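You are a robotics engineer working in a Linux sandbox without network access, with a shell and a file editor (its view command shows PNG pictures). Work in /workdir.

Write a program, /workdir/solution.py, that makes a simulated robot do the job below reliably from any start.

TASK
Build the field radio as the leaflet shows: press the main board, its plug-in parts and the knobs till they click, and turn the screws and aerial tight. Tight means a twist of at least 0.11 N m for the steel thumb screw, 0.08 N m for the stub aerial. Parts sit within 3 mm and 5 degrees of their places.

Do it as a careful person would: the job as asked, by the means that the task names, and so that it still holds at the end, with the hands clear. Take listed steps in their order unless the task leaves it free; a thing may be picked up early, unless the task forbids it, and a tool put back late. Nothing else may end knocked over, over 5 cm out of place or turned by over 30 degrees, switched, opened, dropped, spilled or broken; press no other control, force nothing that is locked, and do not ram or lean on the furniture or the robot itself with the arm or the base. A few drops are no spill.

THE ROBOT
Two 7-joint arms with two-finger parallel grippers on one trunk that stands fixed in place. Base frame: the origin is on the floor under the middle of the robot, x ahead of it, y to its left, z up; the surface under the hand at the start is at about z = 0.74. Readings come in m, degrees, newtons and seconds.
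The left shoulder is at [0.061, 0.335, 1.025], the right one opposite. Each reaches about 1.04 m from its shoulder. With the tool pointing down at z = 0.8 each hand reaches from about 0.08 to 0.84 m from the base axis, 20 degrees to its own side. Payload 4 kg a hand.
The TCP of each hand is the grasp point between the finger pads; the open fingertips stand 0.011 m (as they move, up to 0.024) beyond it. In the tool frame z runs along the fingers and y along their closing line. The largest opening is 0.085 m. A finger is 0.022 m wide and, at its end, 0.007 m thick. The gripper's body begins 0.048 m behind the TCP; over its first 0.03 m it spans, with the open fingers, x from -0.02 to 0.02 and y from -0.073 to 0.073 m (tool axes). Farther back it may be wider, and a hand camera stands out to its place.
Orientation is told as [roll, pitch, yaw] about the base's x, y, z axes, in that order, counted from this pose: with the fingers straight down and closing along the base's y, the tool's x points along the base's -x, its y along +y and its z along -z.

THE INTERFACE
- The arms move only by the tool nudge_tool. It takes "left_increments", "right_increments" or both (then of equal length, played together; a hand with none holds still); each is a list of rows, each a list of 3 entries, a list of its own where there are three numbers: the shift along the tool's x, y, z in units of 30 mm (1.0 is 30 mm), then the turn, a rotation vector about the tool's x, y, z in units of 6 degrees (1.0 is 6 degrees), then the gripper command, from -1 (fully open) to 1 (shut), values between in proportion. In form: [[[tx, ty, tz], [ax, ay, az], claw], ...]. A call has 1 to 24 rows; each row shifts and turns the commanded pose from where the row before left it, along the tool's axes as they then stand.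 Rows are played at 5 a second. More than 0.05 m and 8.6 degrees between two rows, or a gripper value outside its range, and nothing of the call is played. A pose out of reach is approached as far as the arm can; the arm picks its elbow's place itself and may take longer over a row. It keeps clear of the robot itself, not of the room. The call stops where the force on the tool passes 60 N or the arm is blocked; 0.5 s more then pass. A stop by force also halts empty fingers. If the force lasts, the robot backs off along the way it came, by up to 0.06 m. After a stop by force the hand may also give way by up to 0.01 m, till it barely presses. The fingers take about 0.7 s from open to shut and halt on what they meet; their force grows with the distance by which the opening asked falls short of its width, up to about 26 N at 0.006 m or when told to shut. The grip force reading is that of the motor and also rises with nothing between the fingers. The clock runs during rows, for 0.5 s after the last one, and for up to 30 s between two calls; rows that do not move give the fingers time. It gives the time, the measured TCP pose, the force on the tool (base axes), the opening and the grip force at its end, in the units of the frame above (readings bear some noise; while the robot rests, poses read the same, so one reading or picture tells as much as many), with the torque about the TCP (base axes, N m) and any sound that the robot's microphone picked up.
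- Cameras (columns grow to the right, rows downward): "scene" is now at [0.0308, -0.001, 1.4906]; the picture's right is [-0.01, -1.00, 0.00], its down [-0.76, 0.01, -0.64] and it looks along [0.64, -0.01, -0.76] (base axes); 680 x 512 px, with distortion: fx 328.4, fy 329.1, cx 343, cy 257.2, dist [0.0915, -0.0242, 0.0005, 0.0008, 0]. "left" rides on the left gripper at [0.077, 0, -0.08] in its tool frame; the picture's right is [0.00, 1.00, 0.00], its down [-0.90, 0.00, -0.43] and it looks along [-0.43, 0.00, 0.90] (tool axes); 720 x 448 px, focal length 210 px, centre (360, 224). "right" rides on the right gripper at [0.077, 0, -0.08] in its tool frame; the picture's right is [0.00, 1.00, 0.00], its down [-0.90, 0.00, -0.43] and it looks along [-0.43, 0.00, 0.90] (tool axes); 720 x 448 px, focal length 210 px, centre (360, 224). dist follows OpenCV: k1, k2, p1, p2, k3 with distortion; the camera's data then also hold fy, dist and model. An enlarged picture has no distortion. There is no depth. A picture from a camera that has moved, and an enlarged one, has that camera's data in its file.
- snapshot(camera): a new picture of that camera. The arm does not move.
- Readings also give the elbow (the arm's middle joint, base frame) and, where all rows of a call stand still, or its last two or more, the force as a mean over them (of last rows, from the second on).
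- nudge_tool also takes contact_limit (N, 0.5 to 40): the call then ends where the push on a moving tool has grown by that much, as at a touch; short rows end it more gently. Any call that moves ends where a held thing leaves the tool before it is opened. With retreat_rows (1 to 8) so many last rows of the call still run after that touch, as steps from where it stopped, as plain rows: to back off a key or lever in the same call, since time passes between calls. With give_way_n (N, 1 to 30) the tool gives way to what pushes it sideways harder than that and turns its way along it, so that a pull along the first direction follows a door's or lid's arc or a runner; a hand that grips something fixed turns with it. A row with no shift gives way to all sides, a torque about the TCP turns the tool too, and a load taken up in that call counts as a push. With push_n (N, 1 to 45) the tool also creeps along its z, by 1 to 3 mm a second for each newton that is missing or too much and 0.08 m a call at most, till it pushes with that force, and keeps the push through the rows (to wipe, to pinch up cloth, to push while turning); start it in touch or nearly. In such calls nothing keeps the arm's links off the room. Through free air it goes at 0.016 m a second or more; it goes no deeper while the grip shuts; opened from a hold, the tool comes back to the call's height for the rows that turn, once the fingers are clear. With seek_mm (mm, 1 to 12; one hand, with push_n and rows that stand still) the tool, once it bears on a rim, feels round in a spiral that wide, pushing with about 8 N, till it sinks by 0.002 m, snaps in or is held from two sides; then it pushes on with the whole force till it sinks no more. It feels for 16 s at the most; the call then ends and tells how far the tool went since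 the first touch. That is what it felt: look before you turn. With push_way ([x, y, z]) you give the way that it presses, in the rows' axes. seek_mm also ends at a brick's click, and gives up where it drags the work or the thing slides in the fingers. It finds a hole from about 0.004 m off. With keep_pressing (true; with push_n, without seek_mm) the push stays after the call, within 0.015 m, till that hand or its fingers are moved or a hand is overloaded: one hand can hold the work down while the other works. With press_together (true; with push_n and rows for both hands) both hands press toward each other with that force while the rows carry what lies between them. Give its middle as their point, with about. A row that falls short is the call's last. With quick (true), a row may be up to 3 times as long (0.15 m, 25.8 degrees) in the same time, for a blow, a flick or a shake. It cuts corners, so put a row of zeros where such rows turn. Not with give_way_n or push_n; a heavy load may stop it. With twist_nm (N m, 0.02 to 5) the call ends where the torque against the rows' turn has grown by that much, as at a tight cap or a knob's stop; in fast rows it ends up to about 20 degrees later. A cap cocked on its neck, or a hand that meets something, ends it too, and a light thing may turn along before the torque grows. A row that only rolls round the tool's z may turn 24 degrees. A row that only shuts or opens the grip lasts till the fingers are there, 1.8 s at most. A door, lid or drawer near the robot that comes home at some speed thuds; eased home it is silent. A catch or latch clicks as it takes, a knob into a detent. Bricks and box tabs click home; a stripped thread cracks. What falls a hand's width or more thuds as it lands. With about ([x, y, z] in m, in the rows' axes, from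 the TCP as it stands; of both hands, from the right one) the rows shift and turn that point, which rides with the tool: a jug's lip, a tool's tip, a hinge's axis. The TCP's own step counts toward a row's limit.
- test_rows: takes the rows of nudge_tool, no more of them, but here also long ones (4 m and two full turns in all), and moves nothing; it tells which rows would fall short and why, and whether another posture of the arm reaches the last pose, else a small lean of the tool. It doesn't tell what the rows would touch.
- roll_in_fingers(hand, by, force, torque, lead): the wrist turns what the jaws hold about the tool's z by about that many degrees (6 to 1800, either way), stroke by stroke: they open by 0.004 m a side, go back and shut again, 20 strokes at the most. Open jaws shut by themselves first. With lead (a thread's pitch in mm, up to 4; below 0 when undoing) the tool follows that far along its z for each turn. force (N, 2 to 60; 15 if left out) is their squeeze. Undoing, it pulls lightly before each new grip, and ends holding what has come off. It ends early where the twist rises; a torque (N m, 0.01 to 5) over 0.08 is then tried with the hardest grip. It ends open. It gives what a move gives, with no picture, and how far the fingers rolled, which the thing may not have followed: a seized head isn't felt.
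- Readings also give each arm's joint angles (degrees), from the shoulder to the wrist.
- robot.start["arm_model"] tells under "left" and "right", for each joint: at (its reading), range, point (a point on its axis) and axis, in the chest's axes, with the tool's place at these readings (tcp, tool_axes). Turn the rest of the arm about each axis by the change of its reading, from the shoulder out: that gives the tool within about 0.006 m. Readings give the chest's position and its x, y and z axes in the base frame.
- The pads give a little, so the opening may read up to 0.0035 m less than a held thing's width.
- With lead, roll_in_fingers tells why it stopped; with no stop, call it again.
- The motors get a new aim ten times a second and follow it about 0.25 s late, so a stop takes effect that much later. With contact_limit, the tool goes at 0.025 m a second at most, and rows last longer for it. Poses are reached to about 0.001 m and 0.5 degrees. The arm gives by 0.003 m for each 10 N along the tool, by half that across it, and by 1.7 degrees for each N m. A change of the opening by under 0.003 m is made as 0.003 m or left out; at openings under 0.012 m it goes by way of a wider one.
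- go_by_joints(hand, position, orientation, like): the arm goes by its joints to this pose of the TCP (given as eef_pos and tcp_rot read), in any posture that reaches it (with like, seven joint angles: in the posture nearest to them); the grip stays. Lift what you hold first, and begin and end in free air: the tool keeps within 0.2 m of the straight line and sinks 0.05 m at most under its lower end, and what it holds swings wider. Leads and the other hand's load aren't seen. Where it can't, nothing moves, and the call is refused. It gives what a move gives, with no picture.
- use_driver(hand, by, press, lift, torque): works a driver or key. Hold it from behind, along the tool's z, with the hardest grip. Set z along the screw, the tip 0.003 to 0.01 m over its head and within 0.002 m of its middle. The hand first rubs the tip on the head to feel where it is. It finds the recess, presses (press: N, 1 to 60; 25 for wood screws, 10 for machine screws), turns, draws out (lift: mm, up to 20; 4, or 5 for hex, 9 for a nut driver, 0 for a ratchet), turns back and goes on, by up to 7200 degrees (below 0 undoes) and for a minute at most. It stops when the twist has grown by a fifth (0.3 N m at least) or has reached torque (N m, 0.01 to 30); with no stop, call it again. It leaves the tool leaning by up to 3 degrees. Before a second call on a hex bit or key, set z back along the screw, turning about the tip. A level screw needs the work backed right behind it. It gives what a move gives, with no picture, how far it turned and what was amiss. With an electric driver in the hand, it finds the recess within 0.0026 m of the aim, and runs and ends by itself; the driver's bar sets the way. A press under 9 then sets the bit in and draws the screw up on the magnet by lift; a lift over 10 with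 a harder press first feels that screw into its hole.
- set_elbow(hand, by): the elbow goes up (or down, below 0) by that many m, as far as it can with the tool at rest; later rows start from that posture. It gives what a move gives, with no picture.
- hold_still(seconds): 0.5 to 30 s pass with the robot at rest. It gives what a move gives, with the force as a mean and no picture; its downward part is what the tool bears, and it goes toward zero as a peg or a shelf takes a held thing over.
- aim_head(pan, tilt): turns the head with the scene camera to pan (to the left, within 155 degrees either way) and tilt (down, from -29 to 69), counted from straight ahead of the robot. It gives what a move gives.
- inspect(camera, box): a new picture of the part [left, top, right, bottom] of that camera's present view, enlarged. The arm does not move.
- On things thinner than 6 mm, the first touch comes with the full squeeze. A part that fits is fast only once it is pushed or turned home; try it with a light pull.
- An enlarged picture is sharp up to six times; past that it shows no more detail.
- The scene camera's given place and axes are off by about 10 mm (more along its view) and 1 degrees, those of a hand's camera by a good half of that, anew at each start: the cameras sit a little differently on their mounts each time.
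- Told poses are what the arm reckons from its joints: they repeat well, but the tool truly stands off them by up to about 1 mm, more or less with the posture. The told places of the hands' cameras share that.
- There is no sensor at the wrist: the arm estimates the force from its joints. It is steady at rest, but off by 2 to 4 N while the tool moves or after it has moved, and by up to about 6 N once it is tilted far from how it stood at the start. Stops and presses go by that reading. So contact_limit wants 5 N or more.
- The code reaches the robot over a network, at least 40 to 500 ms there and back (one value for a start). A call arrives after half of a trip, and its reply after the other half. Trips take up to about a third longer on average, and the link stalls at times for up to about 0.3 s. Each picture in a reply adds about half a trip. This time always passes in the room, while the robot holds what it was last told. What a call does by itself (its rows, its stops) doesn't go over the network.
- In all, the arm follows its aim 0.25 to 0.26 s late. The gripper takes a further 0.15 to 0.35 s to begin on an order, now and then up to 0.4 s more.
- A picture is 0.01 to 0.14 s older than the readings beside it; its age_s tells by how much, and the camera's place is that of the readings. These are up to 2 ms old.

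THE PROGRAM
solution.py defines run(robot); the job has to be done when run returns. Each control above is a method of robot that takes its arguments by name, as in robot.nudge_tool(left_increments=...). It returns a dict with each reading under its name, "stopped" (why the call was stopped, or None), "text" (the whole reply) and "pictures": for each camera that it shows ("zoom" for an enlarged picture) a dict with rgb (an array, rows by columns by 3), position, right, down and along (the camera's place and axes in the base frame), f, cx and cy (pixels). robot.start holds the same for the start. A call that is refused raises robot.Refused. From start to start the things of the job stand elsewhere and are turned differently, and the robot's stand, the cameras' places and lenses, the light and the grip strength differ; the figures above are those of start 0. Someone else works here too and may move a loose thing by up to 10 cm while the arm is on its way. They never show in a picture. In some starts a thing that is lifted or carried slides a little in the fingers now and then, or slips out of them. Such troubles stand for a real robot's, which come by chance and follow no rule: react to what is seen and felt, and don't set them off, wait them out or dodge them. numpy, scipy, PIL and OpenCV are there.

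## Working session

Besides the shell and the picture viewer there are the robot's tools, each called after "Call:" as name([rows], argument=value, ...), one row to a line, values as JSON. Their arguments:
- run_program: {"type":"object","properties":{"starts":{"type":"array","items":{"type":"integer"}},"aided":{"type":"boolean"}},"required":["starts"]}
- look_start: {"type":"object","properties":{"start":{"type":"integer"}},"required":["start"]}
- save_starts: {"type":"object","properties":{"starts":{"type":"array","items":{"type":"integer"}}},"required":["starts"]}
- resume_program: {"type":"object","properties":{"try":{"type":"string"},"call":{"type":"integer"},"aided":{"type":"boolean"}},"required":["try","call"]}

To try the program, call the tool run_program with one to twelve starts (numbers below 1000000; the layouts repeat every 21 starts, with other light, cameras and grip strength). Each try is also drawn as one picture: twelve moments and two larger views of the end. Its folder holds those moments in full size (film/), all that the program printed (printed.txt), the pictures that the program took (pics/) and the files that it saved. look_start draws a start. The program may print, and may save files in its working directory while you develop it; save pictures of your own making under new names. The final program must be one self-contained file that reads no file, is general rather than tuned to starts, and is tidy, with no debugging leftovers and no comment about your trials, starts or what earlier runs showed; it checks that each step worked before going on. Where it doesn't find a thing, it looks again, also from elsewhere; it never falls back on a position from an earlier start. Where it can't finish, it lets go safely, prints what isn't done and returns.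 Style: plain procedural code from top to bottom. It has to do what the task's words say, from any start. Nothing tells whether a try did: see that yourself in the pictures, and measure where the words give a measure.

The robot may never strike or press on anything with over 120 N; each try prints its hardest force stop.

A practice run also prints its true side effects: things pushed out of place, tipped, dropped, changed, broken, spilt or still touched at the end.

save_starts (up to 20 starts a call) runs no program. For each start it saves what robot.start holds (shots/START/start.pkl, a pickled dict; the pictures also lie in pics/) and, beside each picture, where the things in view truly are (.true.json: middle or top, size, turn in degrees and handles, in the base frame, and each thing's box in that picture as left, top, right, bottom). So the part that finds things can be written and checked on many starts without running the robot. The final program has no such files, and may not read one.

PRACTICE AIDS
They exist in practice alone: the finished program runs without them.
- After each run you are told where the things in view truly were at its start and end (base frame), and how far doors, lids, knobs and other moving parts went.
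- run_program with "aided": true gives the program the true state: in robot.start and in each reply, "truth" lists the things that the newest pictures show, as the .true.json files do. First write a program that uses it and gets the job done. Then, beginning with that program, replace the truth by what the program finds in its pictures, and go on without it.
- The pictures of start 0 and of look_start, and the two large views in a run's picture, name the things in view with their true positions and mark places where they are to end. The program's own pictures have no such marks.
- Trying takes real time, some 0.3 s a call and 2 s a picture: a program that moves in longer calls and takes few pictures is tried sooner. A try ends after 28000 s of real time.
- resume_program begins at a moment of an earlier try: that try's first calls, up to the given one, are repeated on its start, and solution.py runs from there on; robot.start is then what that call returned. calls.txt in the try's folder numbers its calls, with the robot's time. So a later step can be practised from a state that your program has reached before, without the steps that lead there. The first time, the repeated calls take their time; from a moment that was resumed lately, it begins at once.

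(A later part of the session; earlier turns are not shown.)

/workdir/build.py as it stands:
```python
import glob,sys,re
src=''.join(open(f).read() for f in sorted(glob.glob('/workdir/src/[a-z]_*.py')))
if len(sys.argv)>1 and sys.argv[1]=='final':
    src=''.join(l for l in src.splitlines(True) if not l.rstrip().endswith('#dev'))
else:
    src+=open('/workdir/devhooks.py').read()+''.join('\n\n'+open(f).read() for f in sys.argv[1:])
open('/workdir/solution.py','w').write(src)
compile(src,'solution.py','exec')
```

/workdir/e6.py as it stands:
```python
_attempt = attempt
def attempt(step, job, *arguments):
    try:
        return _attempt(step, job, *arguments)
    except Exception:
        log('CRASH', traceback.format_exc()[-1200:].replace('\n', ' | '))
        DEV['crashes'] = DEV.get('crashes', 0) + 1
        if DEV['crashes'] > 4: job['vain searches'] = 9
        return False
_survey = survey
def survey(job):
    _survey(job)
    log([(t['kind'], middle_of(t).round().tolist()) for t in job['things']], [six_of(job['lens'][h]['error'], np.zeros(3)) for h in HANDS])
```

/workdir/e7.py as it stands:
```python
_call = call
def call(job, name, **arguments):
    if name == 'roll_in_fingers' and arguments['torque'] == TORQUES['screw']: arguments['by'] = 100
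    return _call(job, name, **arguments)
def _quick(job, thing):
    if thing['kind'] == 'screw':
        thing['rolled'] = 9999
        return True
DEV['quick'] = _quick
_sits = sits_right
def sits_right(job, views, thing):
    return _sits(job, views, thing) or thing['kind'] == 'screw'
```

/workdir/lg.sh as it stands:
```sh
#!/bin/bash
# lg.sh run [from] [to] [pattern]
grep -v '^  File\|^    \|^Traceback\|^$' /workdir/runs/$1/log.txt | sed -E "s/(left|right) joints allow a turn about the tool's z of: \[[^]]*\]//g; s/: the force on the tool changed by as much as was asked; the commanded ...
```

```bash
cd /workdir && python build.py e6.py e7.py && python lint.py | grep -v "unused local"
```

```text
duplicates []
unused ['run']
shadows [('hidden_by', 'blocked'), ('match_edges', 'grid'), ('match_edges', 'strips'), ('aspect', 'inside'), ('rows_of', 'move'), ('camera_pose', 'picture'), ('look_pose', 'shown'), ('cheapest_route', 'finish'), ('cheapest_route', 'grip'), ('look_at_plug', 'plug')]
lines 2509 longest 148
```

Call:
run_program(starts=[20,2118,2120,2139], aided=true)

```text
start 20: the program ran to its end; ended at 1488 s after 842 calls; force stops 0; side effects: none; picture: runs/028_start20/film.png
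truly, at the start (base frame, m): orange battery middle [0.543, 0.27, 0.761], turned 83.0 degrees; radio lid middle [0.77, 0.4, 0.78], turned -90.0 degrees; green main board middle [0.645, 0.395, 0.771], turned -90.0 degrees; red tuner module middle [0.71, -0.075, 0.76], turned -38.0 degrees; blue processor module middle [0.809, 0.031, 0.76], turned 5.0 degrees; purple display module middle [0.545, -0.308, 0.761], turned 84.0 degrees; silver crystal middle [0.752, -0.204, 0.758], turned -50.0 degrees; black buzzer middle [0.835, -0.18, 0.761], turned -27.0 degrees; tin shield middle [0.837, -0.282, 0.762], turned -48.0 degrees; steel thumb screw middle [0.546, -0.009, 0.762], turned 109.0 degrees; steel thumb screw middle [0.587, -0.159, 0.762], turned -12.0 degrees; steel thumb screw middle [0.517, 0.032, 0.762], turned -163.0 degrees; steel thumb screw middle [0.677, -0.217, 0.762], turned -52.0 degrees; black radio knob middle [0.596, -0.005, 0.761], turned -81.0 degrees; black radio knob middle [0.535, -0.136, 0.761], turned -108.0 degrees; black radio knob middle [0.713, -0.281, 0.761], turned 174.0 degrees
truly, at the end (base frame, m): orange battery middle [0.704, 0.033, 0.765], turned 90.0 degrees; radio lid middle [0.704, 0.119, 0.802], turned -90.0 degrees; green main board middle [0.714, 0.131, 0.767], turned -90.0 degrees; red tuner module middle [0.714, 0.183, 0.773], turned -89.0 degrees; blue processor module middle [0.714, 0.149, 0.774], turned -90.0 degrees; purple display module middle [0.714, 0.075, 0.774], turned -90.0 degrees; silver crystal middle [0.714, 0.126, 0.773], turned -90.0 degrees; black buzzer middle [0.714, 0.106, 0.774], turned -89.0 degrees; tin shield middle [0.714, 0.183, 0.775], turned 90.0 degrees; steel thumb screw middle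 [0.655, 0.219, 0.8], turned 56.0 degrees; steel thumb screw middle [0.754, 0.019, 0.8], turned -173.0 degrees; steel thumb screw middle [0.755, 0.219, 0.8], turned 54.0 degrees; steel thumb screw middle [0.654, 0.019, 0.8], turned 27.0 degrees; black radio knob middle [0.667, 0.177, 0.802], turned -64.0 degrees; black radio knob middle [0.666, 0.127, 0.802], turned 159.0 degrees; black radio knob middle [0.666, 0.077, 0.802], turned 73.0 degrees
Trouble: the screw is not where it was.
Trouble: the knob slipped out of the fingers.
The radio is built.

start 2118: the program ran to its end; ended at 1618 s after 979 calls; force stops 0; side effects: none; picture: runs/028_start2118/film.png
truly, at the start (base frame, m): orange battery middle [0.517, 0.437, 0.761], turned -136.0 degrees; radio lid middle [0.77, 0.5, 0.78], turned -90.0 degrees; green main board middle [0.645, 0.495, 0.771], turned -90.0 degrees; red tuner module middle [0.757, -0.205, 0.76], turned 143.0 degrees; blue processor module middle [0.824, 0.247, 0.76], turned -13.0 degrees; purple display module middle [0.841, -0.171, 0.761], turned 40.0 degrees; silver crystal middle [0.539, 0.157, 0.758], turned -49.0 degrees; black buzzer middle [0.549, 0.115, 0.761], turned -75.0 degrees; tin shield middle [0.629, -0.094, 0.762], turned 68.0 degrees; steel thumb screw middle [0.651, 0.027, 0.762], turned 127.0 degrees; steel thumb screw middle [0.581, 0.061, 0.762], turned 24.0 degrees; steel thumb screw middle [0.561, 0.212, 0.762], turned -29.0 degrees; steel thumb screw middle [0.493, -0.077, 0.752], turned -164.0 degrees; black radio knob middle [0.484, 0.039, 0.749], turned 172.0 degrees; black radio knob middle [0.604, -0.038, 0.761], turned 47.0 degrees; black radio knob middle [0.745, -0.089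, 0.761], turned 117.0 degrees
truly, at the end (base frame, m): orange battery middle [0.507, 0.435, 0.758], turned -133.0 degrees; radio lid middle [0.77, 0.5, 0.78], turned -90.0 degrees; green main board middle [0.575, 0.32, 0.771], turned -18.0 degrees; red tuner module middle [0.525, 0.335, 0.774], turned -18.0 degrees; blue processor module middle [0.557, 0.325, 0.777], turned -15.0 degrees; purple display module middle [0.628, 0.303, 0.782], turned -18.0 degrees; silver crystal middle [0.58, 0.318, 0.777], turned -18.0 degrees; black buzzer middle [0.549, 0.115, 0.761], turned -75.0 degrees; tin shield middle [0.629, -0.094, 0.762], turned 68.0 degrees; steel thumb screw middle [0.652, 0.028, 0.762], turned 40.0 degrees; steel thumb screw middle [0.58, 0.062, 0.762], turned 113.0 degrees; steel thumb screw middle [0.542, 0.221, 0.764], turned 157.0 degrees; steel thumb screw middle [0.493, -0.077, 0.752], turned -164.0 degrees; black radio knob middle [0.484, 0.039, 0.749], turned 172.0 degrees; black radio knob middle [0.604, -0.038, 0.761], turned 47.0 degrees; black radio knob middle [0.745, -0.089, 0.761], turned 117.0 degrees
Trouble: the tuner slipped out of the fingers.
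Trouble: the crystal is not in its place.
Trouble: the crystal could not be put down there.
Trouble: the crystal could not be put down there.
Trouble: the crystal is not where it was.
Trouble: the crystal is not where it was.
Trouble: the crystal is not to be seen.
Trouble: the crystal is not where it was.
Trouble: the crystal is not to be seen.
Trouble: the crystal is not where it was.
Trouble: the crystal is not to be seen.
Trouble: the crystal is not where it was.
Trouble: the crystal is not where it was.
Trouble: the crystal is not where it was.
Trouble: the crystal is not where it was.
Trouble: the crystal is not where it was.
Trouble: the crystal is not to be seen.
Trouble: the crystal is not where it was.
Trouble: the crystal is not to be seen.
Trouble: the crystal is not where it was.
Trouble: the crystal is not to be seen.
Not done: crystal, buzzer, battery, shield, lid, screw, knob, aerial.

start 2120: the program ran to its end; ended at 1375 s after 734 calls; force stops 0; side effects: none; picture: runs/028_start2120/film.png
truly, at the start (base frame, m): orange battery middle [0.543, 0.27, 0.761], turned 83.0 degrees; radio lid middle [0.77, 0.4, 0.78], turned -90.0 degrees; green main board middle [0.645, 0.395, 0.771], turned -90.0 degrees; red tuner module middle [0.71, -0.075, 0.76], turned -38.0 degrees; blue processor module middle [0.809, 0.031, 0.76], turned 5.0 degrees; purple display module middle [0.545, -0.308, 0.761], turned 84.0 degrees; silver crystal middle [0.752, -0.204, 0.758], turned -51.0 degrees; black buzzer middle [0.835, -0.18, 0.761], turned -27.0 degrees; tin shield middle [0.837, -0.282, 0.762], turned -48.0 degrees; steel thumb screw middle [0.546, -0.009, 0.762], turned 109.0 degrees; steel thumb screw middle [0.586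, -0.159, 0.762], turned -12.0 degrees; steel thumb screw middle [0.517, 0.032, 0.762], turned -163.0 degrees; steel thumb screw middle [0.677, -0.218, 0.762], turned -52.0 degrees; black radio knob middle [0.596, -0.005, 0.761], turned -81.0 degrees; black radio knob middle [0.535, -0.136, 0.761], turned -108.0 degrees; black radio knob middle [0.713, -0.281, 0.761], turned 174.0 degrees
truly, at the end (base frame, m): orange battery middle [0.706, 0.034, 0.765], turned 90.0 degrees; radio lid middle [0.706, 0.121, 0.802], turned -90.0 degrees; green main board middle [0.716, 0.132, 0.767], turned -90.0 degrees; red tuner module middle [0.716, 0.184, 0.773], turned -90.0 degrees; blue processor module middle [0.716, 0.15, 0.774], turned -89.0 degrees; purple display module middle [0.716, 0.077, 0.774], turned -89.0 degrees; silver crystal middle [0.716, 0.127, 0.773], turned -90.0 degrees; black buzzer middle [0.716, 0.107, 0.774], turned -88.0 degrees; tin shield middle [0.716, 0.184, 0.775], turned 90.0 degrees; steel thumb screw middle [0.756, 0.22, 0.8], turned 89.0 degrees; steel thumb screw middle [0.656, 0.22, 0.8], turned 64.0 degrees; steel thumb screw middle [0.756, 0.02, 0.8], turned 70.0 degrees; steel thumb screw middle [0.656, 0.02, 0.8], turned 12.0 degrees; black radio knob middle [0.668, 0.128, 0.802], turned -74.0 degrees; black radio knob middle [0.668, 0.178, 0.802], turned -112.0 degrees; black radio knob middle [0.668, 0.078, 0.802], turned 108.0 degrees
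The radio is built.

start 2139: the program ran to its end; ended at 1267 s after 872 calls; force stops 0; side effects: none; picture: runs/028_start2139/film.png
truly, at the start (base frame, m): orange battery middle [0.517, 0.437, 0.761], turned -136.0 degrees; radio lid middle [0.77, 0.5, 0.78], turned -90.0 degrees; green main board middle [0.645, 0.495, 0.771], turned -90.0 degrees; red tuner module middle [0.757, -0.205, 0.76], turned 143.0 degrees; blue processor module middle [0.824, 0.247, 0.76], turned -13.0 degrees; purple display module middle [0.841, -0.171, 0.761], turned 40.0 degrees; silver crystal middle [0.539, 0.157, 0.758], turned -49.0 degrees; black buzzer middle [0.549, 0.115, 0.761], turned -75.0 degrees; tin shield middle [0.629, -0.094, 0.762], turned 68.0 degrees; steel thumb screw middle [0.651, 0.027, 0.762], turned 127.0 degrees; steel thumb screw middle [0.581, 0.061, 0.762], turned 24.0 degrees; steel thumb screw middle [0.561, 0.212, 0.762], turned -29.0 degrees; steel thumb screw middle [0.493, -0.077, 0.752], turned -164.0 degrees; black radio knob middle [0.484, 0.039, 0.749], turned 172.0 degrees; black radio knob middle [0.604, -0.038, 0.761], turned 47.0 degrees; black radio knob middle [0.745, -0.089, 0.761], turned 117.0 degrees
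truly, at the end (base frame, m): orange battery middle [0.517, 0.437, 0.761], turned -136.0 degrees; radio lid middle [0.77, 0.5, 0.78], turned -90.0 degrees; green main board middle [0.715, 0.232, 0.767], turned -90.0 degrees; red tuner module middle [0.757, -0.205, 0.76], turned 143.0 degrees; blue processor module middle [0.715, 0.25, 0.774], turned -90.0 degrees; purple display module middle [0.841, -0.171, 0.761], turned 40.0 degrees; silver crystal middle [0.539, 0.157, 0.758], turned -49.0 degrees; black buzzer middle [0.549, 0.115, 0.761], turned -75.0 degrees; tin shield middle [0.629, -0.094, 0.762], turned 68.0 degrees; steel thumb screw middle [0.652, 0.028, 0.762], turned 40.0 degrees; steel thumb screw middle [0.58, 0.062, 0.762], turned 113.0 degrees; steel thumb screw middle [0.562, 0.213, 0.762], turned 58.0 degrees; steel thumb screw middle [0.493, -0.077, 0.752], turned -164.0 degrees; black radio knob middle [0.484, 0.039, 0.749], turned 172.0 degrees; black radio knob middle [0.604, -0.038, 0.761], turned 47.0 degrees; black radio knob middle [0.745, -0.089, 0.761], turned 117.0 degrees
Trouble: there is no way to take hold of the tuner.
Trouble: there is no way to take hold of the tuner.
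Trouble: there is no way to take hold of the tuner.
Trouble: there is no way to take hold of the tuner.
Trouble: the tuner is not to be seen.
Trouble: the tuner is not to be seen.
Trouble: there is no way to take hold of the tuner.
Trouble: there is no way to take hold of the tuner.
Trouble: there is no way to take hold of the tuner.
Trouble: there is no way to take hold of the tuner.
Trouble: the tuner is not to be seen.
Trouble: the tuner is not to be seen.
Trouble: there is no way to take hold of the tuner.
Trouble: there is no way to take hold of the tuner.
Trouble: there is no way to take hold of the tuner.
Trouble: there is no way to take hold of the tuner.
Trouble: the tuner is not to be seen.
Trouble: the tuner is not to be seen.
Trouble: there is no way to take hold of the tuner.
Trouble: there is no way to take hold of the tuner.
Trouble: there is no way to take hold of the tuner.
Trouble: there is no way to take hold of the tuner.
Trouble: the tuner is not to be seen.
Trouble: the tuner is not to be seen.
Trouble: there is no way to take hold of the tuner.
Trouble: there is no way to take hold of the tuner.
Trouble: there is no way to take hold of the tuner.
Trouble: there is no way to take hold of the tuner.
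Trouble: the tuner is not to be seen.
Trouble: the tuner is not to be seen.
Trouble: there is no way to take hold of the tuner.
Trouble: there is no way to take hold of the tuner.
Not done: tuner, display, crystal, buzzer, battery, shield, lid, screw, knob, aerial.
```

```bash
cd /workdir; W=300 ./lg.sh 028_start2139 0 330 | head -120
```

```text
[12 19s w38] calibrated [np.float64(0.64), np.float64(0.77), np.float64(0.84)] [np.float64(0.66), np.float64(0.81), np.float64(0.86)]
[58 62s w97] calibrated [np.float64(0.44), np.float64(0.29), np.float64(0.81)] [np.float64(0.72), np.float64(0.58), np.float64(0.79)]
[71 79s w127] located lid 863 [770. 499. 782.] 0 False
[71 79s w133] located board 519 [645. 495. 770.] 0 False
[71 79s w137] located bar 539 [565. -58. 757.] 1 False
[71 79s w159] located tuner 160 [ 756. -208. 760.] 0 False
[71 79s w159] located processor 233 [825. 246. 759.] 1 False
[71 79s w159] located display 213 [ 841. -173. 759.] 2 False
[71 79s w159] located battery 181 [517. 436. 761.] 1 False
[71 79s w176] located display holder 180 [ 794. -121. 759.] 0 False
[71 79s w176] located processor holder 170 [795. -37. 757.] 0 False
[71 79s w176] located crystal holder 161 [720. -31. 757.] 0 False
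[71 79s w176] located buzzer holder 135 [719. -92. 759.] 1 False
[71 79s w176] located tuner holder 128 [795. 34. 759.] 0 False
[71 79s w201] located buzzer 112 [549. 114. 762.] 1 False
[71 79s w201] located knob 180 [603. -39. 761.] 0 False
[71 79s w201] located knob 163 [744. -91. 762.] 1 False
[71 79s w201] located knob 148 [483. 38. 748.] 179 False
[71 79s w201] located aerial 138 [ 679. -162. 800.] 0 False
[71 79s w213] located screw 157 [650. 26. 761.] 90 False
[71 79s w213] located screw 151 [580. 60. 762.] 87 False
[71 79s w213] located crystal 88 [538. 155. 758.] 91 False
[71 79s w213] located screw 145 [560. 210. 762.] 90 False
[71 79s w213] located screw 124 [492. -79. 753.] 178 False
[71 79s w217] located shield 134 [628. -96. 763.] 3 False
[71 79s w217] [(case, [706, 218, 778]), (lid, [770, 499, 782]), (board, [645, 495, 770]), (bar, [565, -58, 757]), (tuner, [756, -208, 760]), (processor, [825, 246, 759]), (display, [841, -173, 759]), (battery, [517, 436, 761]), (display holder, [794, -121, 759]), (processor holder, [795, -37, 757]),
[71 79s w217] == board cpu 70
[71 79s w217] route board 1.0 [(left, [645, 495, 766], 0), (left, [716, 230, 763], 1)]
[78 119s w256] close board 1.31 moved [ 0.7 -0.4 0.4] <err [ 0.5 -0.7 -0.1] yaw 0 tilt 1/0>
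[78 119s w256] route board 1.0 [(left, [645, 494, 766], 1), (left, [716, 230, 763], 1)]
[82 131s w268] pick board left short 0.1 width 17.7 17.6 lean 1.0 spare 14 off [ 0.4 0.1 -0.1 0. 0.1 -0.3]
[84 132s w272] held board [0. 0.] 0.76 0.76 [ 0.2 0.2 0.1 -0.8 0.4 0.3] <err [-0.1 -0.6 -0.1] yaw 0 tilt 1/0>
[84 132s w272] == board cpu 77
[84 132s w272] route board 0.1 [(left, [0, 0, 0], 1), (left, [716, 230, 763], 1)]
[87 135s w280] held board [2.5 0. ] 0.62 0.63 [ 0.1 -0.4 2.6 0.2 -0.4 -0.2] <err [-0.3 -0.6 -1.9] yaw -0 tilt 1/3>
[88 135s w282] radio 0.88 [-1.1 1.6 0.2 -0. -0. 0.1] at [705. 219.4 752.4]
[90 137s w285] held board [0. 0.] 0.68 0.68 [-0.1 -0.1 -0. 0. 0.1 -0.1] <err [-0.5 -0.9 -1.7] yaw 0 tilt 0/2>
[91 137s w288] radio 0.83 [ 0. 0.1 0.2 -0.1 -0.2 -0. ] at [705. 219.5 752.4]
[91 137s w288] == lined up board cpu 80
[92 140s w290] FEED board short -0.1 rim 4.5 lean 0.0 off [ 0.1 -0.3]
[93 143s w298] {push_n: 20} left [715.2 226.4 789.7] F [-4.6 0.6 20. ] w 17.6 | heard: snap
[93 143s w298] PRESSED board True short -2.6
[96 146s w305] radio 0.82 [-0.4 0. 0. 0.1 0.1 0.1] at [704.6 219.5 752.2]
[96 146s w305] sits board [0.8 0.63 0.42 0.41] [-0.1 -0.1 -0.2 -0.4 -0.9 0.1] <err [-0.4 -0.5 0.3] yaw 0 tilt 0/0>
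[96 146s w305] == processor cpu 81
[96 146s w305] route processor 2.5 [(left, [825, 246, 751], 10), (left, [715, 250, 765], 10)]
[101 152s w316] close processor 1.39 moved [-1.5 0.8 1.7] <err [-0.4 -0.3 0.6] yaw -1 tilt 0/0>
[101 152s w317] route processor 1.8 [(left, [824, 247, 752], 10), (left, [715, 250, 765], 10)]
[105 161s w325] pick processor left short 0.0 width 40 40.0 lean 10.0 spare 14 off [0.4 0.6 0.1 0.1 0.3 0.1]
[107 162s w328] held processor [0. 0.] 0.85 0.85 [ 0. -0. 0. -0.8 0.2 0.5] <err [-0.9 0.3 -0.5] yaw -0 tilt 1/2>
[107 162s w328] == processor cpu 85
[107 162s w328] route processor 0.2 [(left, [0, 0, 0], 10), (left, [715, 250, 765], 10)]
[110 165s w335] held processor [0. 0.] 0.92 0.92 [-0. 0. 0. -0.3 0.1 -0.2] <err [ 0.3 -0.1 -0.4] yaw -0 tilt 1/2>
[111 165s w337] radio 0.78 [-0.3 0.4 -0.4 0. -0.2 0. ] at [704.2 219.9 751.8]
[113 167s w341] held processor [0. 0.] 0.95 0.95 [ 0. 0. 0. -0.4 0.1 -0.1] <err [0.5 0.8 0.2] yaw 0 tilt 0/1>
[114 167s w344] radio 0.64 [ 0.1 0. 0.2 -0. 0.2 -0.2] at [704.4 219.9 752.4]
[114 167s w344] == lined up processor cpu 88
[115 171s w351] FEED processor short 6.0 rim 7 lean 10.0 off [ 0.2 -0.6]
[116 180s w381] {push_n: 10, seek_mm: 3} left [714.1 253.5 790.1] F [0.9 0.2 0.3] w 40.0 | the left tool went since the first touch: [0, 0.00, -0.00] heard: snap stopped in row 8 (left hand): it sank and bears again, or is held from two sides; the commanded pose is now the measured one
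[116 180s w381] SOUGHT short -0.3 off [-0. 0.9]
[117 182s w387] {push_n: 20} left [714.1 253.5 789.7] F [-6.4 0.9 21.5] w 40.0 | 
[117 182s w387] PRESSED processor True short -0.7
[119 186s w392] == processor cpu 88
[121 187s w395] radio 0.74 [ 0.5 0.4 -0.1 0.1 -0.3 0.1] at [704.9 220.3 752.1]
[124 195s w410] {push_n: 34} left [718.4 250.3 799.1] F [-8.5 1.1 35.4] w 0.0 | 
[124 195s w410] FELT processor True -1.8 <err [-0.3 0.3 -0.6] yaw 0 tilt 0/0>
[125 196s w414] == tuner cpu 89
[125 196s w417] route tuner ROUGH [(inf, None), (np.float64(inf), np.int64(30)), (np.float64(inf), np.int64(30))] [(left, [730, -176, 752], 30), (right, [730, -176, 752], 0)]
[125 196s w417] route tuner SHOVE [(right, np.float64(0.0), array([ 749.2, -181.7, 1022.8]), None)]
[133 211s w439] close tuner 1.33 moved [2.7 1.1 0.8] <err [ 1.9 -1.6 1.3] yaw 0 tilt 0/0>
[133 211s w439] pads 6.7 False <err [ 1.9 -1.6 1.3] yaw 0 tilt 0/0>
[133 211s w443] route tuner ROUGH [(inf, None), (np.float64(inf), np.int64(30)), (np.float64(inf), np.int64(30))] [(left, [730, -176, 752], 30), (right, [730, -176, 752], 0)]
[133 211s w443] route tuner SHOVE [(right, np.float64(0.0), array([ 751.9, -180.6, 1022.8]), None)]
[133 211s w443] TROUBLE there is no way to take hold of the tuner
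[133 211s w443] == tuner cpu 98
[133 211s w446] route tuner ROUGH [(inf, None), (np.float64(inf), np.int64(30)), (np.float64(inf), np.int64(30))] [(left, [730, -176, 752], 30), (right, [730, -176, 752], 0)]
[133 211s w447] route tuner SHOVE [(right, np.float64(0.0), array([ 751.9, -180.6, 1022.8]), None)]
[139 224s w464] close tuner 1.26 moved [-0.3 -0.1 -6.9] <err [ 1.5 -1.7 -5.6] yaw 0 tilt 2/0>
[139 224s w464] pads 6.8 False <err [ 1.5 -1.7 -5.6] yaw 0 tilt 2/0>
[139 224s w467] route tuner ROUGH [(inf, None), (np.float64(inf), np.int64(30)), (np.float64(inf), np.int64(30))] [(left, [730, -176, 752], 31), (right, [730, -176, 752], 1)]
[139 224s w467] route tuner SHOVE [(right, np.float64(0.0), array([ 751.5, -180.7, 1022.8]), None)]
[139 224s w467] TROUBLE there is no way to take hold of the tuner
[139 224s w467] == tuner cpu 108
[139 224s w470] route tuner ROUGH [(inf, None), (np.float64(inf), np.int64(30)), (np.float64(inf), np.int64(30))] [(left, [730, -176, 752], 31), (right, [730, -176, 752], 1)]
[139 224s w470] route tuner SHOVE [(right, np.float64(0.0), array([ 751.5, -180.7, 1022.8]), None)]
[145 237s w486] close tuner 1.12 moved [0.3 1.2 5.6] <err [ 1.8 -0.5 -0.1] yaw 1 tilt 0/0>
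[145 237s w486] pads 7.3 False <err [ 1.8 -0.5 -0.1] yaw 1 tilt 0/0>
[145 237s w489] route tuner ROUGH [(inf, None), (np.float64(inf), np.int64(30)), (np.float64(inf), np.int64(30))] [(left, [730, -176, 752], 30), (right, [730, -176, 752], 0)]
[145 237s w490] route tuner SHOVE [(right, np.float64(0.0), array([ 751.8, -179.4, 1021.8]), None)]
[145 237s w490] TROUBLE there is no way to take hold of the tuner
[145 237s w490] == tuner cpu 118
[145 237s w493] route tuner ROUGH [(inf, None), (np.float64(inf), np.int64(30)), (np.float64(inf), np.int64(30))] [(left, [730, -176, 752], 30), (right, [730, -176, 752], 0)]
[145 237s w493] route tuner SHOVE [(right, np.float64(0.0), array([ 751.8, -179.4, 1021.8]), None)]
[151 253s w515] close tuner 1.38 moved [ 0. -1.5 1.4] <err [ 1.8 -2. 1.3] yaw 0 tilt 0/0>
[151 253s w515] pads 6.8 False <err [ 1.8 -2. 1.3] yaw 0 tilt 0/0>
[151 253s w519] route tuner ROUGH [(inf, None), (np.float64(inf), np.int64(30)), (np.float64(inf), np.int64(30))] [(left, [730, -176, 752], 30), (right, [730, -176, 752], 0)]
[151 253s w519] route tuner SHOVE [(right, np.float64(0.0), array([ 751.9, -181. , 1022.8]), None)]
[151 253s w519] TROUBLE there is no way to take hold of the tuner
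[151 253s w519] == tuner cpu 128
[163 273s w552] TROUBLE the tuner is not to be seen
[163 273s w552] == tuner cpu 130
[220 326s w648] TROUBLE the tuner is not to be seen
[220 326s w648] == tuner cpu 134
[272 378s w733] located tuner 159 [ 755. -207. 760.] 2 False
[272 378s w733] located display 199 [ 841. -173. 757.] 2 False
[272 378s w733] located battery 158 [516. 436. 760.] 1 False
[272 378s w740] located display holder 185 [ 794. -121. 758.] 1 False
[272 378s w740] located processor holder 166 [795. -37. 757.] 1 False
[272 378s w740] located crystal holder 157 [795. 34. 759.] 1 False
[272 378s w740] located tuner holder 148 [719. -32. 757.] 0 False
[272 378s w740] located buzzer holder 134 [719. -92. 758.] 1 False
[272 378s w752] located buzzer 115 [549. 114. 761.] 1 False
[272 378s w752] located knob 185 [603. -40. 761.] 2 False
[272 378s w752] located knob 173 [485. 38. 750.] 178 False
[272 378s w752] located knob 171 [744. -91. 761.] 1 False
[272 378s w752] located aerial 128 [ 679. -162. 800.] 0 False
[272 378s w759] located screw 157 [580. 61. 763.] 91 False
[272 378s w759] located screw 152 [561. 212. 762.] 89 False
[272 378s w759] located crystal 87 [538. 157. 758.] 91 False
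[272 378s w759] located screw 141 [652. 27. 762.] 91 False
```

```bash
cd /workdir && W=280 ./lg.sh 028_start2118 80 520 | head -150
```

```text
[82 146s w275] pick board left short -0.4 width 17.7 17.5 lean 1.0 spare 14 off [ 0.1 -0.3 -0. 0.2 -0.4 0.2]
[84 147s w279] held board [0. 0.] 0.76 0.76 [ 0.1 -0. 0. 0.2 0.2 0. ] <err [ 0.6 -0.6 -0.2] yaw -0 tilt 1/0>
[84 147s w279] == board cpu 79
[84 147s w279] route board 0.1 [(left, [0, 0, 0], 1), (left, [715, 232, 763], 1)]
[87 151s w287] held board [0. 0.] 0.79 0.79 [-0.2 -0. -0.1 -0.4 -0.3 -0.2] <err [ 0.2 -0.9 0.3] yaw 0 tilt 1/1>
[88 151s w289] radio 0.88 [ 0.5 -0.8 -1.3 0.1 0. -0. ] at [705.5 219. 751.5]
[90 155s w295] held board [0. 0.] 0.75 0.75 [-0.1 0. -0.1 -0.5 0.2 0.1] <err [ 0.5 -1.1 -0.3] yaw 0 tilt 1/1>
[91 155s w298] radio 0.85 [ 0.1 -0.3 -1.3 0.2 -0.2 -0.1] at [705.5 218.8 751.5]
[91 155s w298] == lined up board cpu 81
[92 160s w303] FEED board short 1.0 rim 4.5 lean 1.0 off [0. 0.1]
[93 162s w311] {push_n: 20} left [715.6 226.3 788.3] F [-5.5 -0.8 20.8] w 17.5 | heard: snap
[93 162s w311] PRESSED board True short -0.2
[96 167s w322] radio 0.82 [-0.2 0.3 -0.9 -0.1 -0.1 0.1] at [705.4 219. 751.9]
[96 167s w322] sits board [0.76 0.64 0.46 0.44] [-0. -0. 0.2 0.6 -0.2 0.1] <err [ 0.3 -0.9 -0. ] yaw -0 tilt 0/0>
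[96 167s w322] == processor cpu 83
[96 167s w322] route processor 2.3 [(left, [825, 246, 751], 10), (left, [715, 249, 765], 5)]
[101 175s w337] close processor 1.42 moved [-0.6 0.3 1.4] <err [ 0.1 -0.8 0.4] yaw -0 tilt 0/0>
[101 175s w337] route processor 1.8 [(left, [824, 246, 752], 10), (left, [715, 249, 765], 10)]
[105 187s w349] pick processor left short 0.0 width 40 40.2 lean 10.0 spare 14 off [ 0.4 0.1 -0.4 0.1 0.4 -0. ]
[107 188s w352] held processor [0. 0.] 0.74 0.74 [-0.1 -0.1 -0. -0.4 0. 0.6] <err [-0.5 -0.1 0.3] yaw -1 tilt 0/2>
[107 188s w352] == processor cpu 88
[107 188s w352] route processor 0.2 [(left, [0, 0, 0], 10), (left, [715, 249, 765], 10)]
[110 193s w361] held processor [0. 0.] 0.85 0.85 [ 0. -0. 0. -0.2 0. -0.1] <err [ 0.3 0.2 -0.4] yaw 0 tilt 0/2>
[111 193s w363] radio 0.83 [-0.3 0.8 -0.9 -0. 0. 0.2] at [705. 219.8 751.9]
[113 196s w369] held processor [0. 0.] 0.85 0.85 [ 0. 0. 0.1 -0.3 0.1 0. ] <err [ 0.3 0.1 -0.3] yaw -0 tilt 0/1>
[114 196s w373] radio 0.67 [ 0.2 -0.1 -0.4 -0.1 0.2 -0.1] at [705.3 219.7 752.3]
[114 196s w373] == lined up processor cpu 91
[115 200s w381] FEED processor short 5.7 rim 7 lean 10.0 off [ 0.2 -0.6]
[116 208s w404] {push_n: 10, seek_mm: 3} left [714.9 253.3 790.6] F [ 0.5 -1.3 1.6] w 40.2 | the left tool went since the first touch: [-0.00, 0.00, -0.00] heard: snap stopped in row 8 (left hand): it sank and bears again, or is held from two sides; the commanded pose is now the 
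[116 208s w404] SOUGHT short -0.1 off [-0.1 0.9]
[117 211s w412] {push_n: 20} left [714.9 253.3 790.2] F [-6.3 0.2 21.5] w 40.2 | 
[117 211s w412] PRESSED processor True short -0.5
[119 214s w418] == processor cpu 91
[121 216s w423] radio 0.74 [ 0. -0. -0.8 0.1 0.1 0. ] at [705.3 219.6 752. ]
[124 226s w440] {push_n: 34} left [718.9 249.8 798.6] F [-9. 0.5 35.6] w 0.0 | 
[124 226s w440] FELT processor True -2.1 <err [ 0.3 -0.4 -0.8] yaw 0 tilt 0/0>
[125 227s w444] == tuner cpu 92
[125 227s w447] route tuner 10.1 [(right, [757, -205, 752], 4), (right, [596, 160, 753], 5), (left, [596, 160, 753], 0), (left, [715, 284, 765], 0)]
[133 245s w468] close tuner 1.35 moved [ 0. -0.2 -0.3] <err [-0.2 -0.4 -0.2] yaw 0 tilt 0/0>
[133 245s w468] pads 14.9 False <err [-0.2 -0.4 -0.2] yaw 0 tilt 0/0>
[133 245s w470] route tuner 10.1 [(right, [757, -205, 752], 5), (right, [596, 160, 753], 5), (left, [596, 160, 753], 0), (left, [715, 284, 765], 0)]
[137 258s w481] pick tuner right short 0.1 width 21.0 20.7 lean 5.0 spare 14 off [ 0.1 -0.7 -0. -0.2 0.2 0.1]
[139 259s w483] held tuner [0. 0.] 0.96 0.96 [-0.1 -0.1 -0.1 -0. 0.1 -0.1] <err [-0.4 -0.6 -0.4] yaw 0 tilt 0/0>
[139 259s w483] == tuner cpu 100
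[139 259s w486] route tuner 8.2 [(right, [0, 0, 0], 5), (right, [596, 160, 753], 5), (left, [596, 160, 753], 0), (left, [715, 284, 765], 0)]
[142 267s w498] held tuner [0. 0.] 0.99 0.99 [ 0.1 0. 0.1 0.1 0.1 -0. ] <err [-0.1 -0. -0.2] yaw 0 tilt 0/1>
[144 271s w505] set down, short -0.8
[146 274s w510] == tuner cpu 102
[146 274s w510] route tuner 2.4 [(left, [596, 160, 752], 0), (left, [715, 284, 765], 0)]
[153 284s w528] close tuner 1.26 moved [ 0.5 -0.4 0.4] <err [ 0.7 -0.7 0.1] yaw 1 tilt 0/0>
[153 284s w528] pads 15.7 False <err [ 0.7 -0.7 0.1] yaw 1 tilt 0/0>
[153 284s w529] route tuner 2.4 [(left, [597, 159, 752], 0), (left, [715, 284, 765], 0)]
[157 294s w538] pick tuner left short -0.0 width 30.0 30.0 lean 0.0 spare 14 off [ 0.2 -0.1 -0.2 0. 0.2 -0.2]
[159 295s w542] held tuner [0. 0.] 0.84 0.84 [ 0.1 -0. 0.1 -0.3 0. 0.5] <err [ 0.6 -1. 0. ] yaw 0 tilt 0/1>
[159 295s w542] == tuner cpu 105
[159 295s w542] route tuner 0.1 [(left, [0, 0, 0], 0), (left, [715, 284, 765], 0)]
[161 299s w549] {} left [649.2 214.7 841.7] F [-1.7 -0.2 -1. ] w 0.0 | stopped in row 11 (left hand): the held thing left the tool; the commanded pose is now the measured one
[161 299s w549] TROUBLE the tuner slipped out of the fingers
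[161 299s w549] == tuner cpu 105
[177 313s w575] located tuner 162 [603. 157. 761.] 178 False
[177 313s w576] == tuner cpu 106
[177 313s w582] route tuner 25.7 [(right, [603, 157, 769], 31), (right, [555, 298, 766], 36), (left, [555, 298, 766], 34), (left, [556, 298, 759], 17), (left, [556, 298, 759], 58), (left, [715, 284, 765], 5)]
[185 335s w611] close tuner 1.2 moved [-0.4 0.1 -1.1] <err [-0.5 0.2 0.2] tilt 180/180>
[185 335s w611] pads 0.0 False <err [-0.5 0.2 0.2] tilt 180/180>
[185 335s w616] route tuner 27.1 [(right, [602, 157, 768], 20), (right, [552, 304, 766], 46), (left, [552, 304, 766], 34), (left, [556, 298, 759], 17), (left, [556, 298, 759], 58), (left, [715, 284, 765], 5)]
[190 352s w631] pick tuner right short -0.1 width 30.0 30.0 lean 20.0 spare 14 off [ 0.1 0.2 -0.2 0.3 -0.1 -0.2]
[192 353s w635] held tuner [0. 0.] 0.91 0.91 [-0.4 0. -0.3 0.1 0.1 -0. ] <err [0.3 0.1 0.5] tilt 180/180>
[192 353s w635] == tuner cpu 120
[192 353s w639] route tuner 23.1 [(right, [0, 0, 0], 160), (right, [552, 304, 766], 46), (left, [552, 304, 766], 34), (left, [556, 298, 759], 17), (left, [556, 298, 759], 58), (left, [715, 284, 765], 5)]
[195 364s w653] held tuner [0. 0.] 0.92 0.92 [-0.1 0. -0.1 0.1 0.3 -0.1] <err [-0.2 0.1 -0.2] tilt 114/114>
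[197 368s w658] set down, short -0.6
[199 371s w666] == tuner cpu 124
[199 371s w669] route tuner 15.3 [(left, [552, 304, 765], 34), (left, [556, 298, 759], 17), (left, [556, 298, 759], 58), (left, [715, 284, 765], 5)]
[206 387s w689] close tuner 1.32 moved [ 0.2 -0.7 -0.4] <err [ 0.3 -1.2 -0.3] tilt 110/112>
[206 387s w689] pads 2.5 False <err [ 0.3 -1.2 -0.3] tilt 110/112>
[206 387s w692] route tuner 15.1 [(left, [552, 303, 764], 30), (left, [556, 298, 759], 17), (left, [556, 298, 759], 58), (left, [715, 284, 765], 5)]
[210 400s w705] pick tuner left short -0.2 width 30.0 30.0 lean 30.0 spare 14 off [-0.2 -0. -0.1 -0.1 0.1 0.1]
[212 402s w710] held tuner [0. 0.] 0.87 0.87 [ 0.1 0. 0.1 0.1 0. -0.1] <err [ 0.4 -0.3 -0.4] tilt 110/112>
[212 402s w710] == tuner cpu 134
[212 402s w713] route tuner 12.4 [(left, [0, 0, 0], 80), (left, [556, 298, 759], 17), (left, [556, 298, 759], 58), (left, [715, 284, 765], 5)]
[215 409s w725] held tuner [0. 0.] 0.89 0.89 [ 0. 0. 0. -0. 0. -0.] <err [ 0.1 -0.7 -0.6] tilt 63/64>
[217 414s w730] set down, short -0.9
[219 417s w735] == tuner cpu 138
[219 417s w735] route tuner 6.6 [(left, [556, 299, 758], 59), (left, [715, 284, 765], 5)]
[223 427s w743] set_elbow {hand: left, by: 0.02} left [570.5 325.7 815.2] F [-0.4 -0.9 1. ] w 85.0 | 
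[226 430s w752] close tuner 1.34 moved [-0.7 -0.7 -0.2] <err [ 0.5 0.3 -0.6] tilt 61/60>
[226 430s w752] pads 13.2 False <err [ 0.5 0.3 -0.6] tilt 61/60>
[226 430s w752] route tuner 6.4 [(left, [555, 298, 758], 56), (left, [715, 284, 765], 5)]
[230 440s w761] pick tuner left short 0.7 width 18.0 17.9 lean 56.0 spare 14 off [ 0.6 0.4 -0.6 0.3 -0. -0.1]
[232 442s w765] held tuner [0. 0.] 0.94 0.94 [ 0.1 -0. 0.1 -0.2 0. 0.3] <err [ 0.5 0. -0. ] tilt 61/60>
[232 442s w765] == tuner cpu 141
[232 442s w765] route tuner 0.1 [(left, [0, 0, 0], 5), (left, [715, 284, 765], 5)]
[236 451s w778] held tuner [0. 1.2] 0.42 0.88 [ 0.9 0. 0.7 0.1 -0.1 -0.2] <err [ 0.8 -0.7 -0. ] yaw -0 tilt 0/1>
[237 451s w781] radio 0.72 [ 0.2 -0.9 -0.7 -0.3 0.2 -0.1] at [705.5 218.8 752.1]
[239 454s w787] held tuner [0. 0.] 0.88 0.88 [-0.1 0. -0.1 -0.2 -0. 0.3] <err [ 0.6 -0.1 0.1] yaw -0 tilt 1/2>
[240 454s w791] radio 0.59 [ 0.1 -0.2 -1.1 -0.3 -0.2 -0. ] at [705.6 218.6 751.7]
[240 454s w791] == lined up tuner cpu 144
[241 458s w799] FEED tuner short 8.0 rim 7 lean 5.0 off [ 0.1 -0.2]
[242 467s w822] {push_n: 10, seek_mm: 3} left [716.3 286.4 801.7] F [ 0. -1. 0.8] w 17.9 | the left tool went since the first touch: [0.00, 0.00, -0.00] heard: snap stopped in row 8 (left hand): it sank and bears again, or is held from two sides; the commanded pose is now the mea
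[242 467s w822] SOUGHT short 1.4 off [0.6 1.8]
[243 469s w829] {push_n: 20} left [716.5 286.1 800.7] F [-4.1 -1.3 21.4] w 17.9 | 
[243 469s w829] PRESSED tuner True short 0.4
[245 473s w836] == tuner cpu 145
[248 477s w842] radio 0.72 [-0. 0.9 -0.8 0. 0.2 -0.1] at [705.6 219.5 752. ]
[251 486s w858] {push_n: 34} left [715.9 283.7 804.1] F [-9. 1.8 35.9] w 0.0 | 
[251 486s w858] FELT tuner True -0.6 <err [-0.1 -0.6 -0.3] yaw -0 tilt 0/0>
[252 487s w862] == display cpu 146
[252 487s w862] route display 7.4 [(right, [841, -171, 753], 40), (right, [715, 175, 765], 40)]
[259 498s w881] close display 1.41 moved [-0.4 -0.2 0.7] <err [-0.7 -0.3 1.3] yaw -180 tilt 0/0>
[259 498s w881] pads -4.7 False <err [-0.7 -0.3 1.3] yaw 0 tilt 0/0>
[259 498s w883] route display 9.4 [(right, [840, -171, 753], 20), (right, [596, 160, 753], 20), (left, [596, 160, 753], 0), (left, [715, 175, 765], 0)]
[263 510s w894] pick display right short 0.5 width 28 28.1 lean 20.0 spare 14 off [ 0.2 -0.1 -0.5 -0.5 0.2 -0. ]
[265 512s w899] held display [0. 0.] 0.87 0.87 [0.3 0.4 0.2 0.4 0. 0.1] <err [-0.5 0.1 0.2] yaw 0 tilt 0/3>
[265 512s w899] == display cpu 152
[265 512s w901] route display 6.9 [(right, [0, 0, 0], 20), (right, [596, 160, 753], 20), (left, [596, 160, 753], 0), (left, [715, 175, 765], 0)]
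[268 518s w910] held display [0. 0.] 0.85 0.85 [-0. -0. 0. 0.2 0. 0.1] <err [ 0.4 -0.5 0.8] yaw 0 tilt 0/2>
[270 522s w916] set down, short -0.1
[272 526s w923] == display cpu 154
[272 526s w923] route display 0.8 [(left, [596, 160, 753], 0), (left, [715, 175, 765], 0)]
[279 537s w940] close display 1.34 moved [0.3 0.3 0. ] <err [ 0.2 -0.9 0.5] yaw -0 tilt 0/0>
[279 537s w940] pads 3.0 False <err [ 0.2 -0.9 0.5] yaw -0 tilt 0/0>
[279 537s w940] route display 0.8 [(left, [596, 160, 753], 0), (left, [715, 175, 765], 0)]
[283 547s w948] pick display left short -0.8 width 22 21.8 lean 0.0 spare 14 off [ 0.1 0. -0. -0.4 0.1 -0. ]
[285 548s w952] held display [0. 0.] 0.94 0.94 [ 0.4 -0. 0.3 -0.1 0.1 -0.3] <err [ 0.8 -0.3 0.3] yaw 0 tilt 0/1>
[285 548s w952] == display cpu 157
[285 548s w952] route display 0.0 [(left, [0, 0, 0], 0), (left, [715, 175, 765], 0)]
[288 554s w962] held display [0. 0.] 0.93 0.93 [ 0. -0. 0. -0. 0. -0.1] <err [ 0.6 -0.6 0.8] yaw -0 tilt 1/1>
[289 554s w965] radio 0.73 [ 0.2 0.5 -1.1 0.1 -0. -0. ] at [705.8 220. 751.7]
[291 557s w970] held display [0. 0.] 0.95 0.95 [ 0. 0. 0. 0. -0. -0.] <err [-0.3 -0.3 0.9] yaw -0 tilt 0/1>
[292 557s w976] radio 0.73 [-0. 0.2 -0.8 0.3 -0.1 0.1] at [705.8 220.2 752. ]
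[292 557s w976] == lined up display cpu 162
[293 563s w986] FEED display short 6.1 rim 7 lean 0.0 off [ 0.4 -0.2]
[294 570s w1006] {push_n: 10, seek_mm: 3} left [715.7 176.4 799.4] F [0.4 0.1 0. ] w 21.8 | the left tool went since the first touch: [-0.00, 0.00, -0.00] heard: snap stopped in row 8 (left hand): it sank and bears again, or is held from two sides; the commanded pose is now the m
[294 570s w1006] SOUGHT short 0.7 off [0.2 0.2]
[295 572s w1014] {push_n: 20} left [715.6 176.3 799. ] F [-6.3 2.1 21.8] w 21.8 | 
[295 572s w1014] PRESSED display True short 0.3
[297 576s w1021] == display cpu 162
[300 579s w1026] radio 0.73 [-0.1 -0.9 -0.9 -0.2 -0. 0.3] at [705.7 219.3 751.9]
[303 588s w1040] {push_n: 34} left [714.9 175.3 806. ] F [-9.8 2.9 35.7] w 0.0 | 
[303 588s w1040] FELT display True -0.9 <err [-0.3 -0.6 -0.1] yaw 0 tilt 0/1>
[304 589s w1044] == crystal cpu 164
[304 589s w1050] route crystal 13.7 [(left, [544, 151, 758], 0), (left, [566, 305, 759], 0), (left, [566, 305, 759], 60), (left, [716, 226, 765], 30)]
[309 600s w1066] close crystal 1.4 moved [ 0.4 -0. 0.5] <err [0.3 0.1 0.6] tilt 90/90>
[309 600s w1071] route crystal 13.3 [(left, [545, 151, 759], 0), (left, [566, 305, 759], 0), (left, [566, 305, 759], 60), (left, [716, 226, 765], 30)]
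[313 614s w1081] pick crystal left short 0.1 width 21 20.7 lean 0.0 spare 14 off [-0. 0. -0.2 -0.4 0.2 -0.2]
[315 616s w1086] held crystal [0. 0.] 0.89 0.89 [ 0.2 -0. 0.1 0.1 -0. -0.1] <err [ 0.2 -0.2 0.4] tilt 90/90>
[315 616s w1086] == crystal cpu 177
[315 616s w1090] route crystal 12.9 [(left, [0, 0, 0], 90), (left, [566, 305, 759], 0), (left, [566, 305, 759], 60), (left, [716, 226, 765], 30)]
[318 626s w1101] held crystal [0. 0.] 0.95 0.95 [ 0. 0.1 0. 0. -0.1 0. ] <err [ 0.4 -0.3 0. ] tilt 90/90>
[320 630s w1105] set down, short -1.0
```

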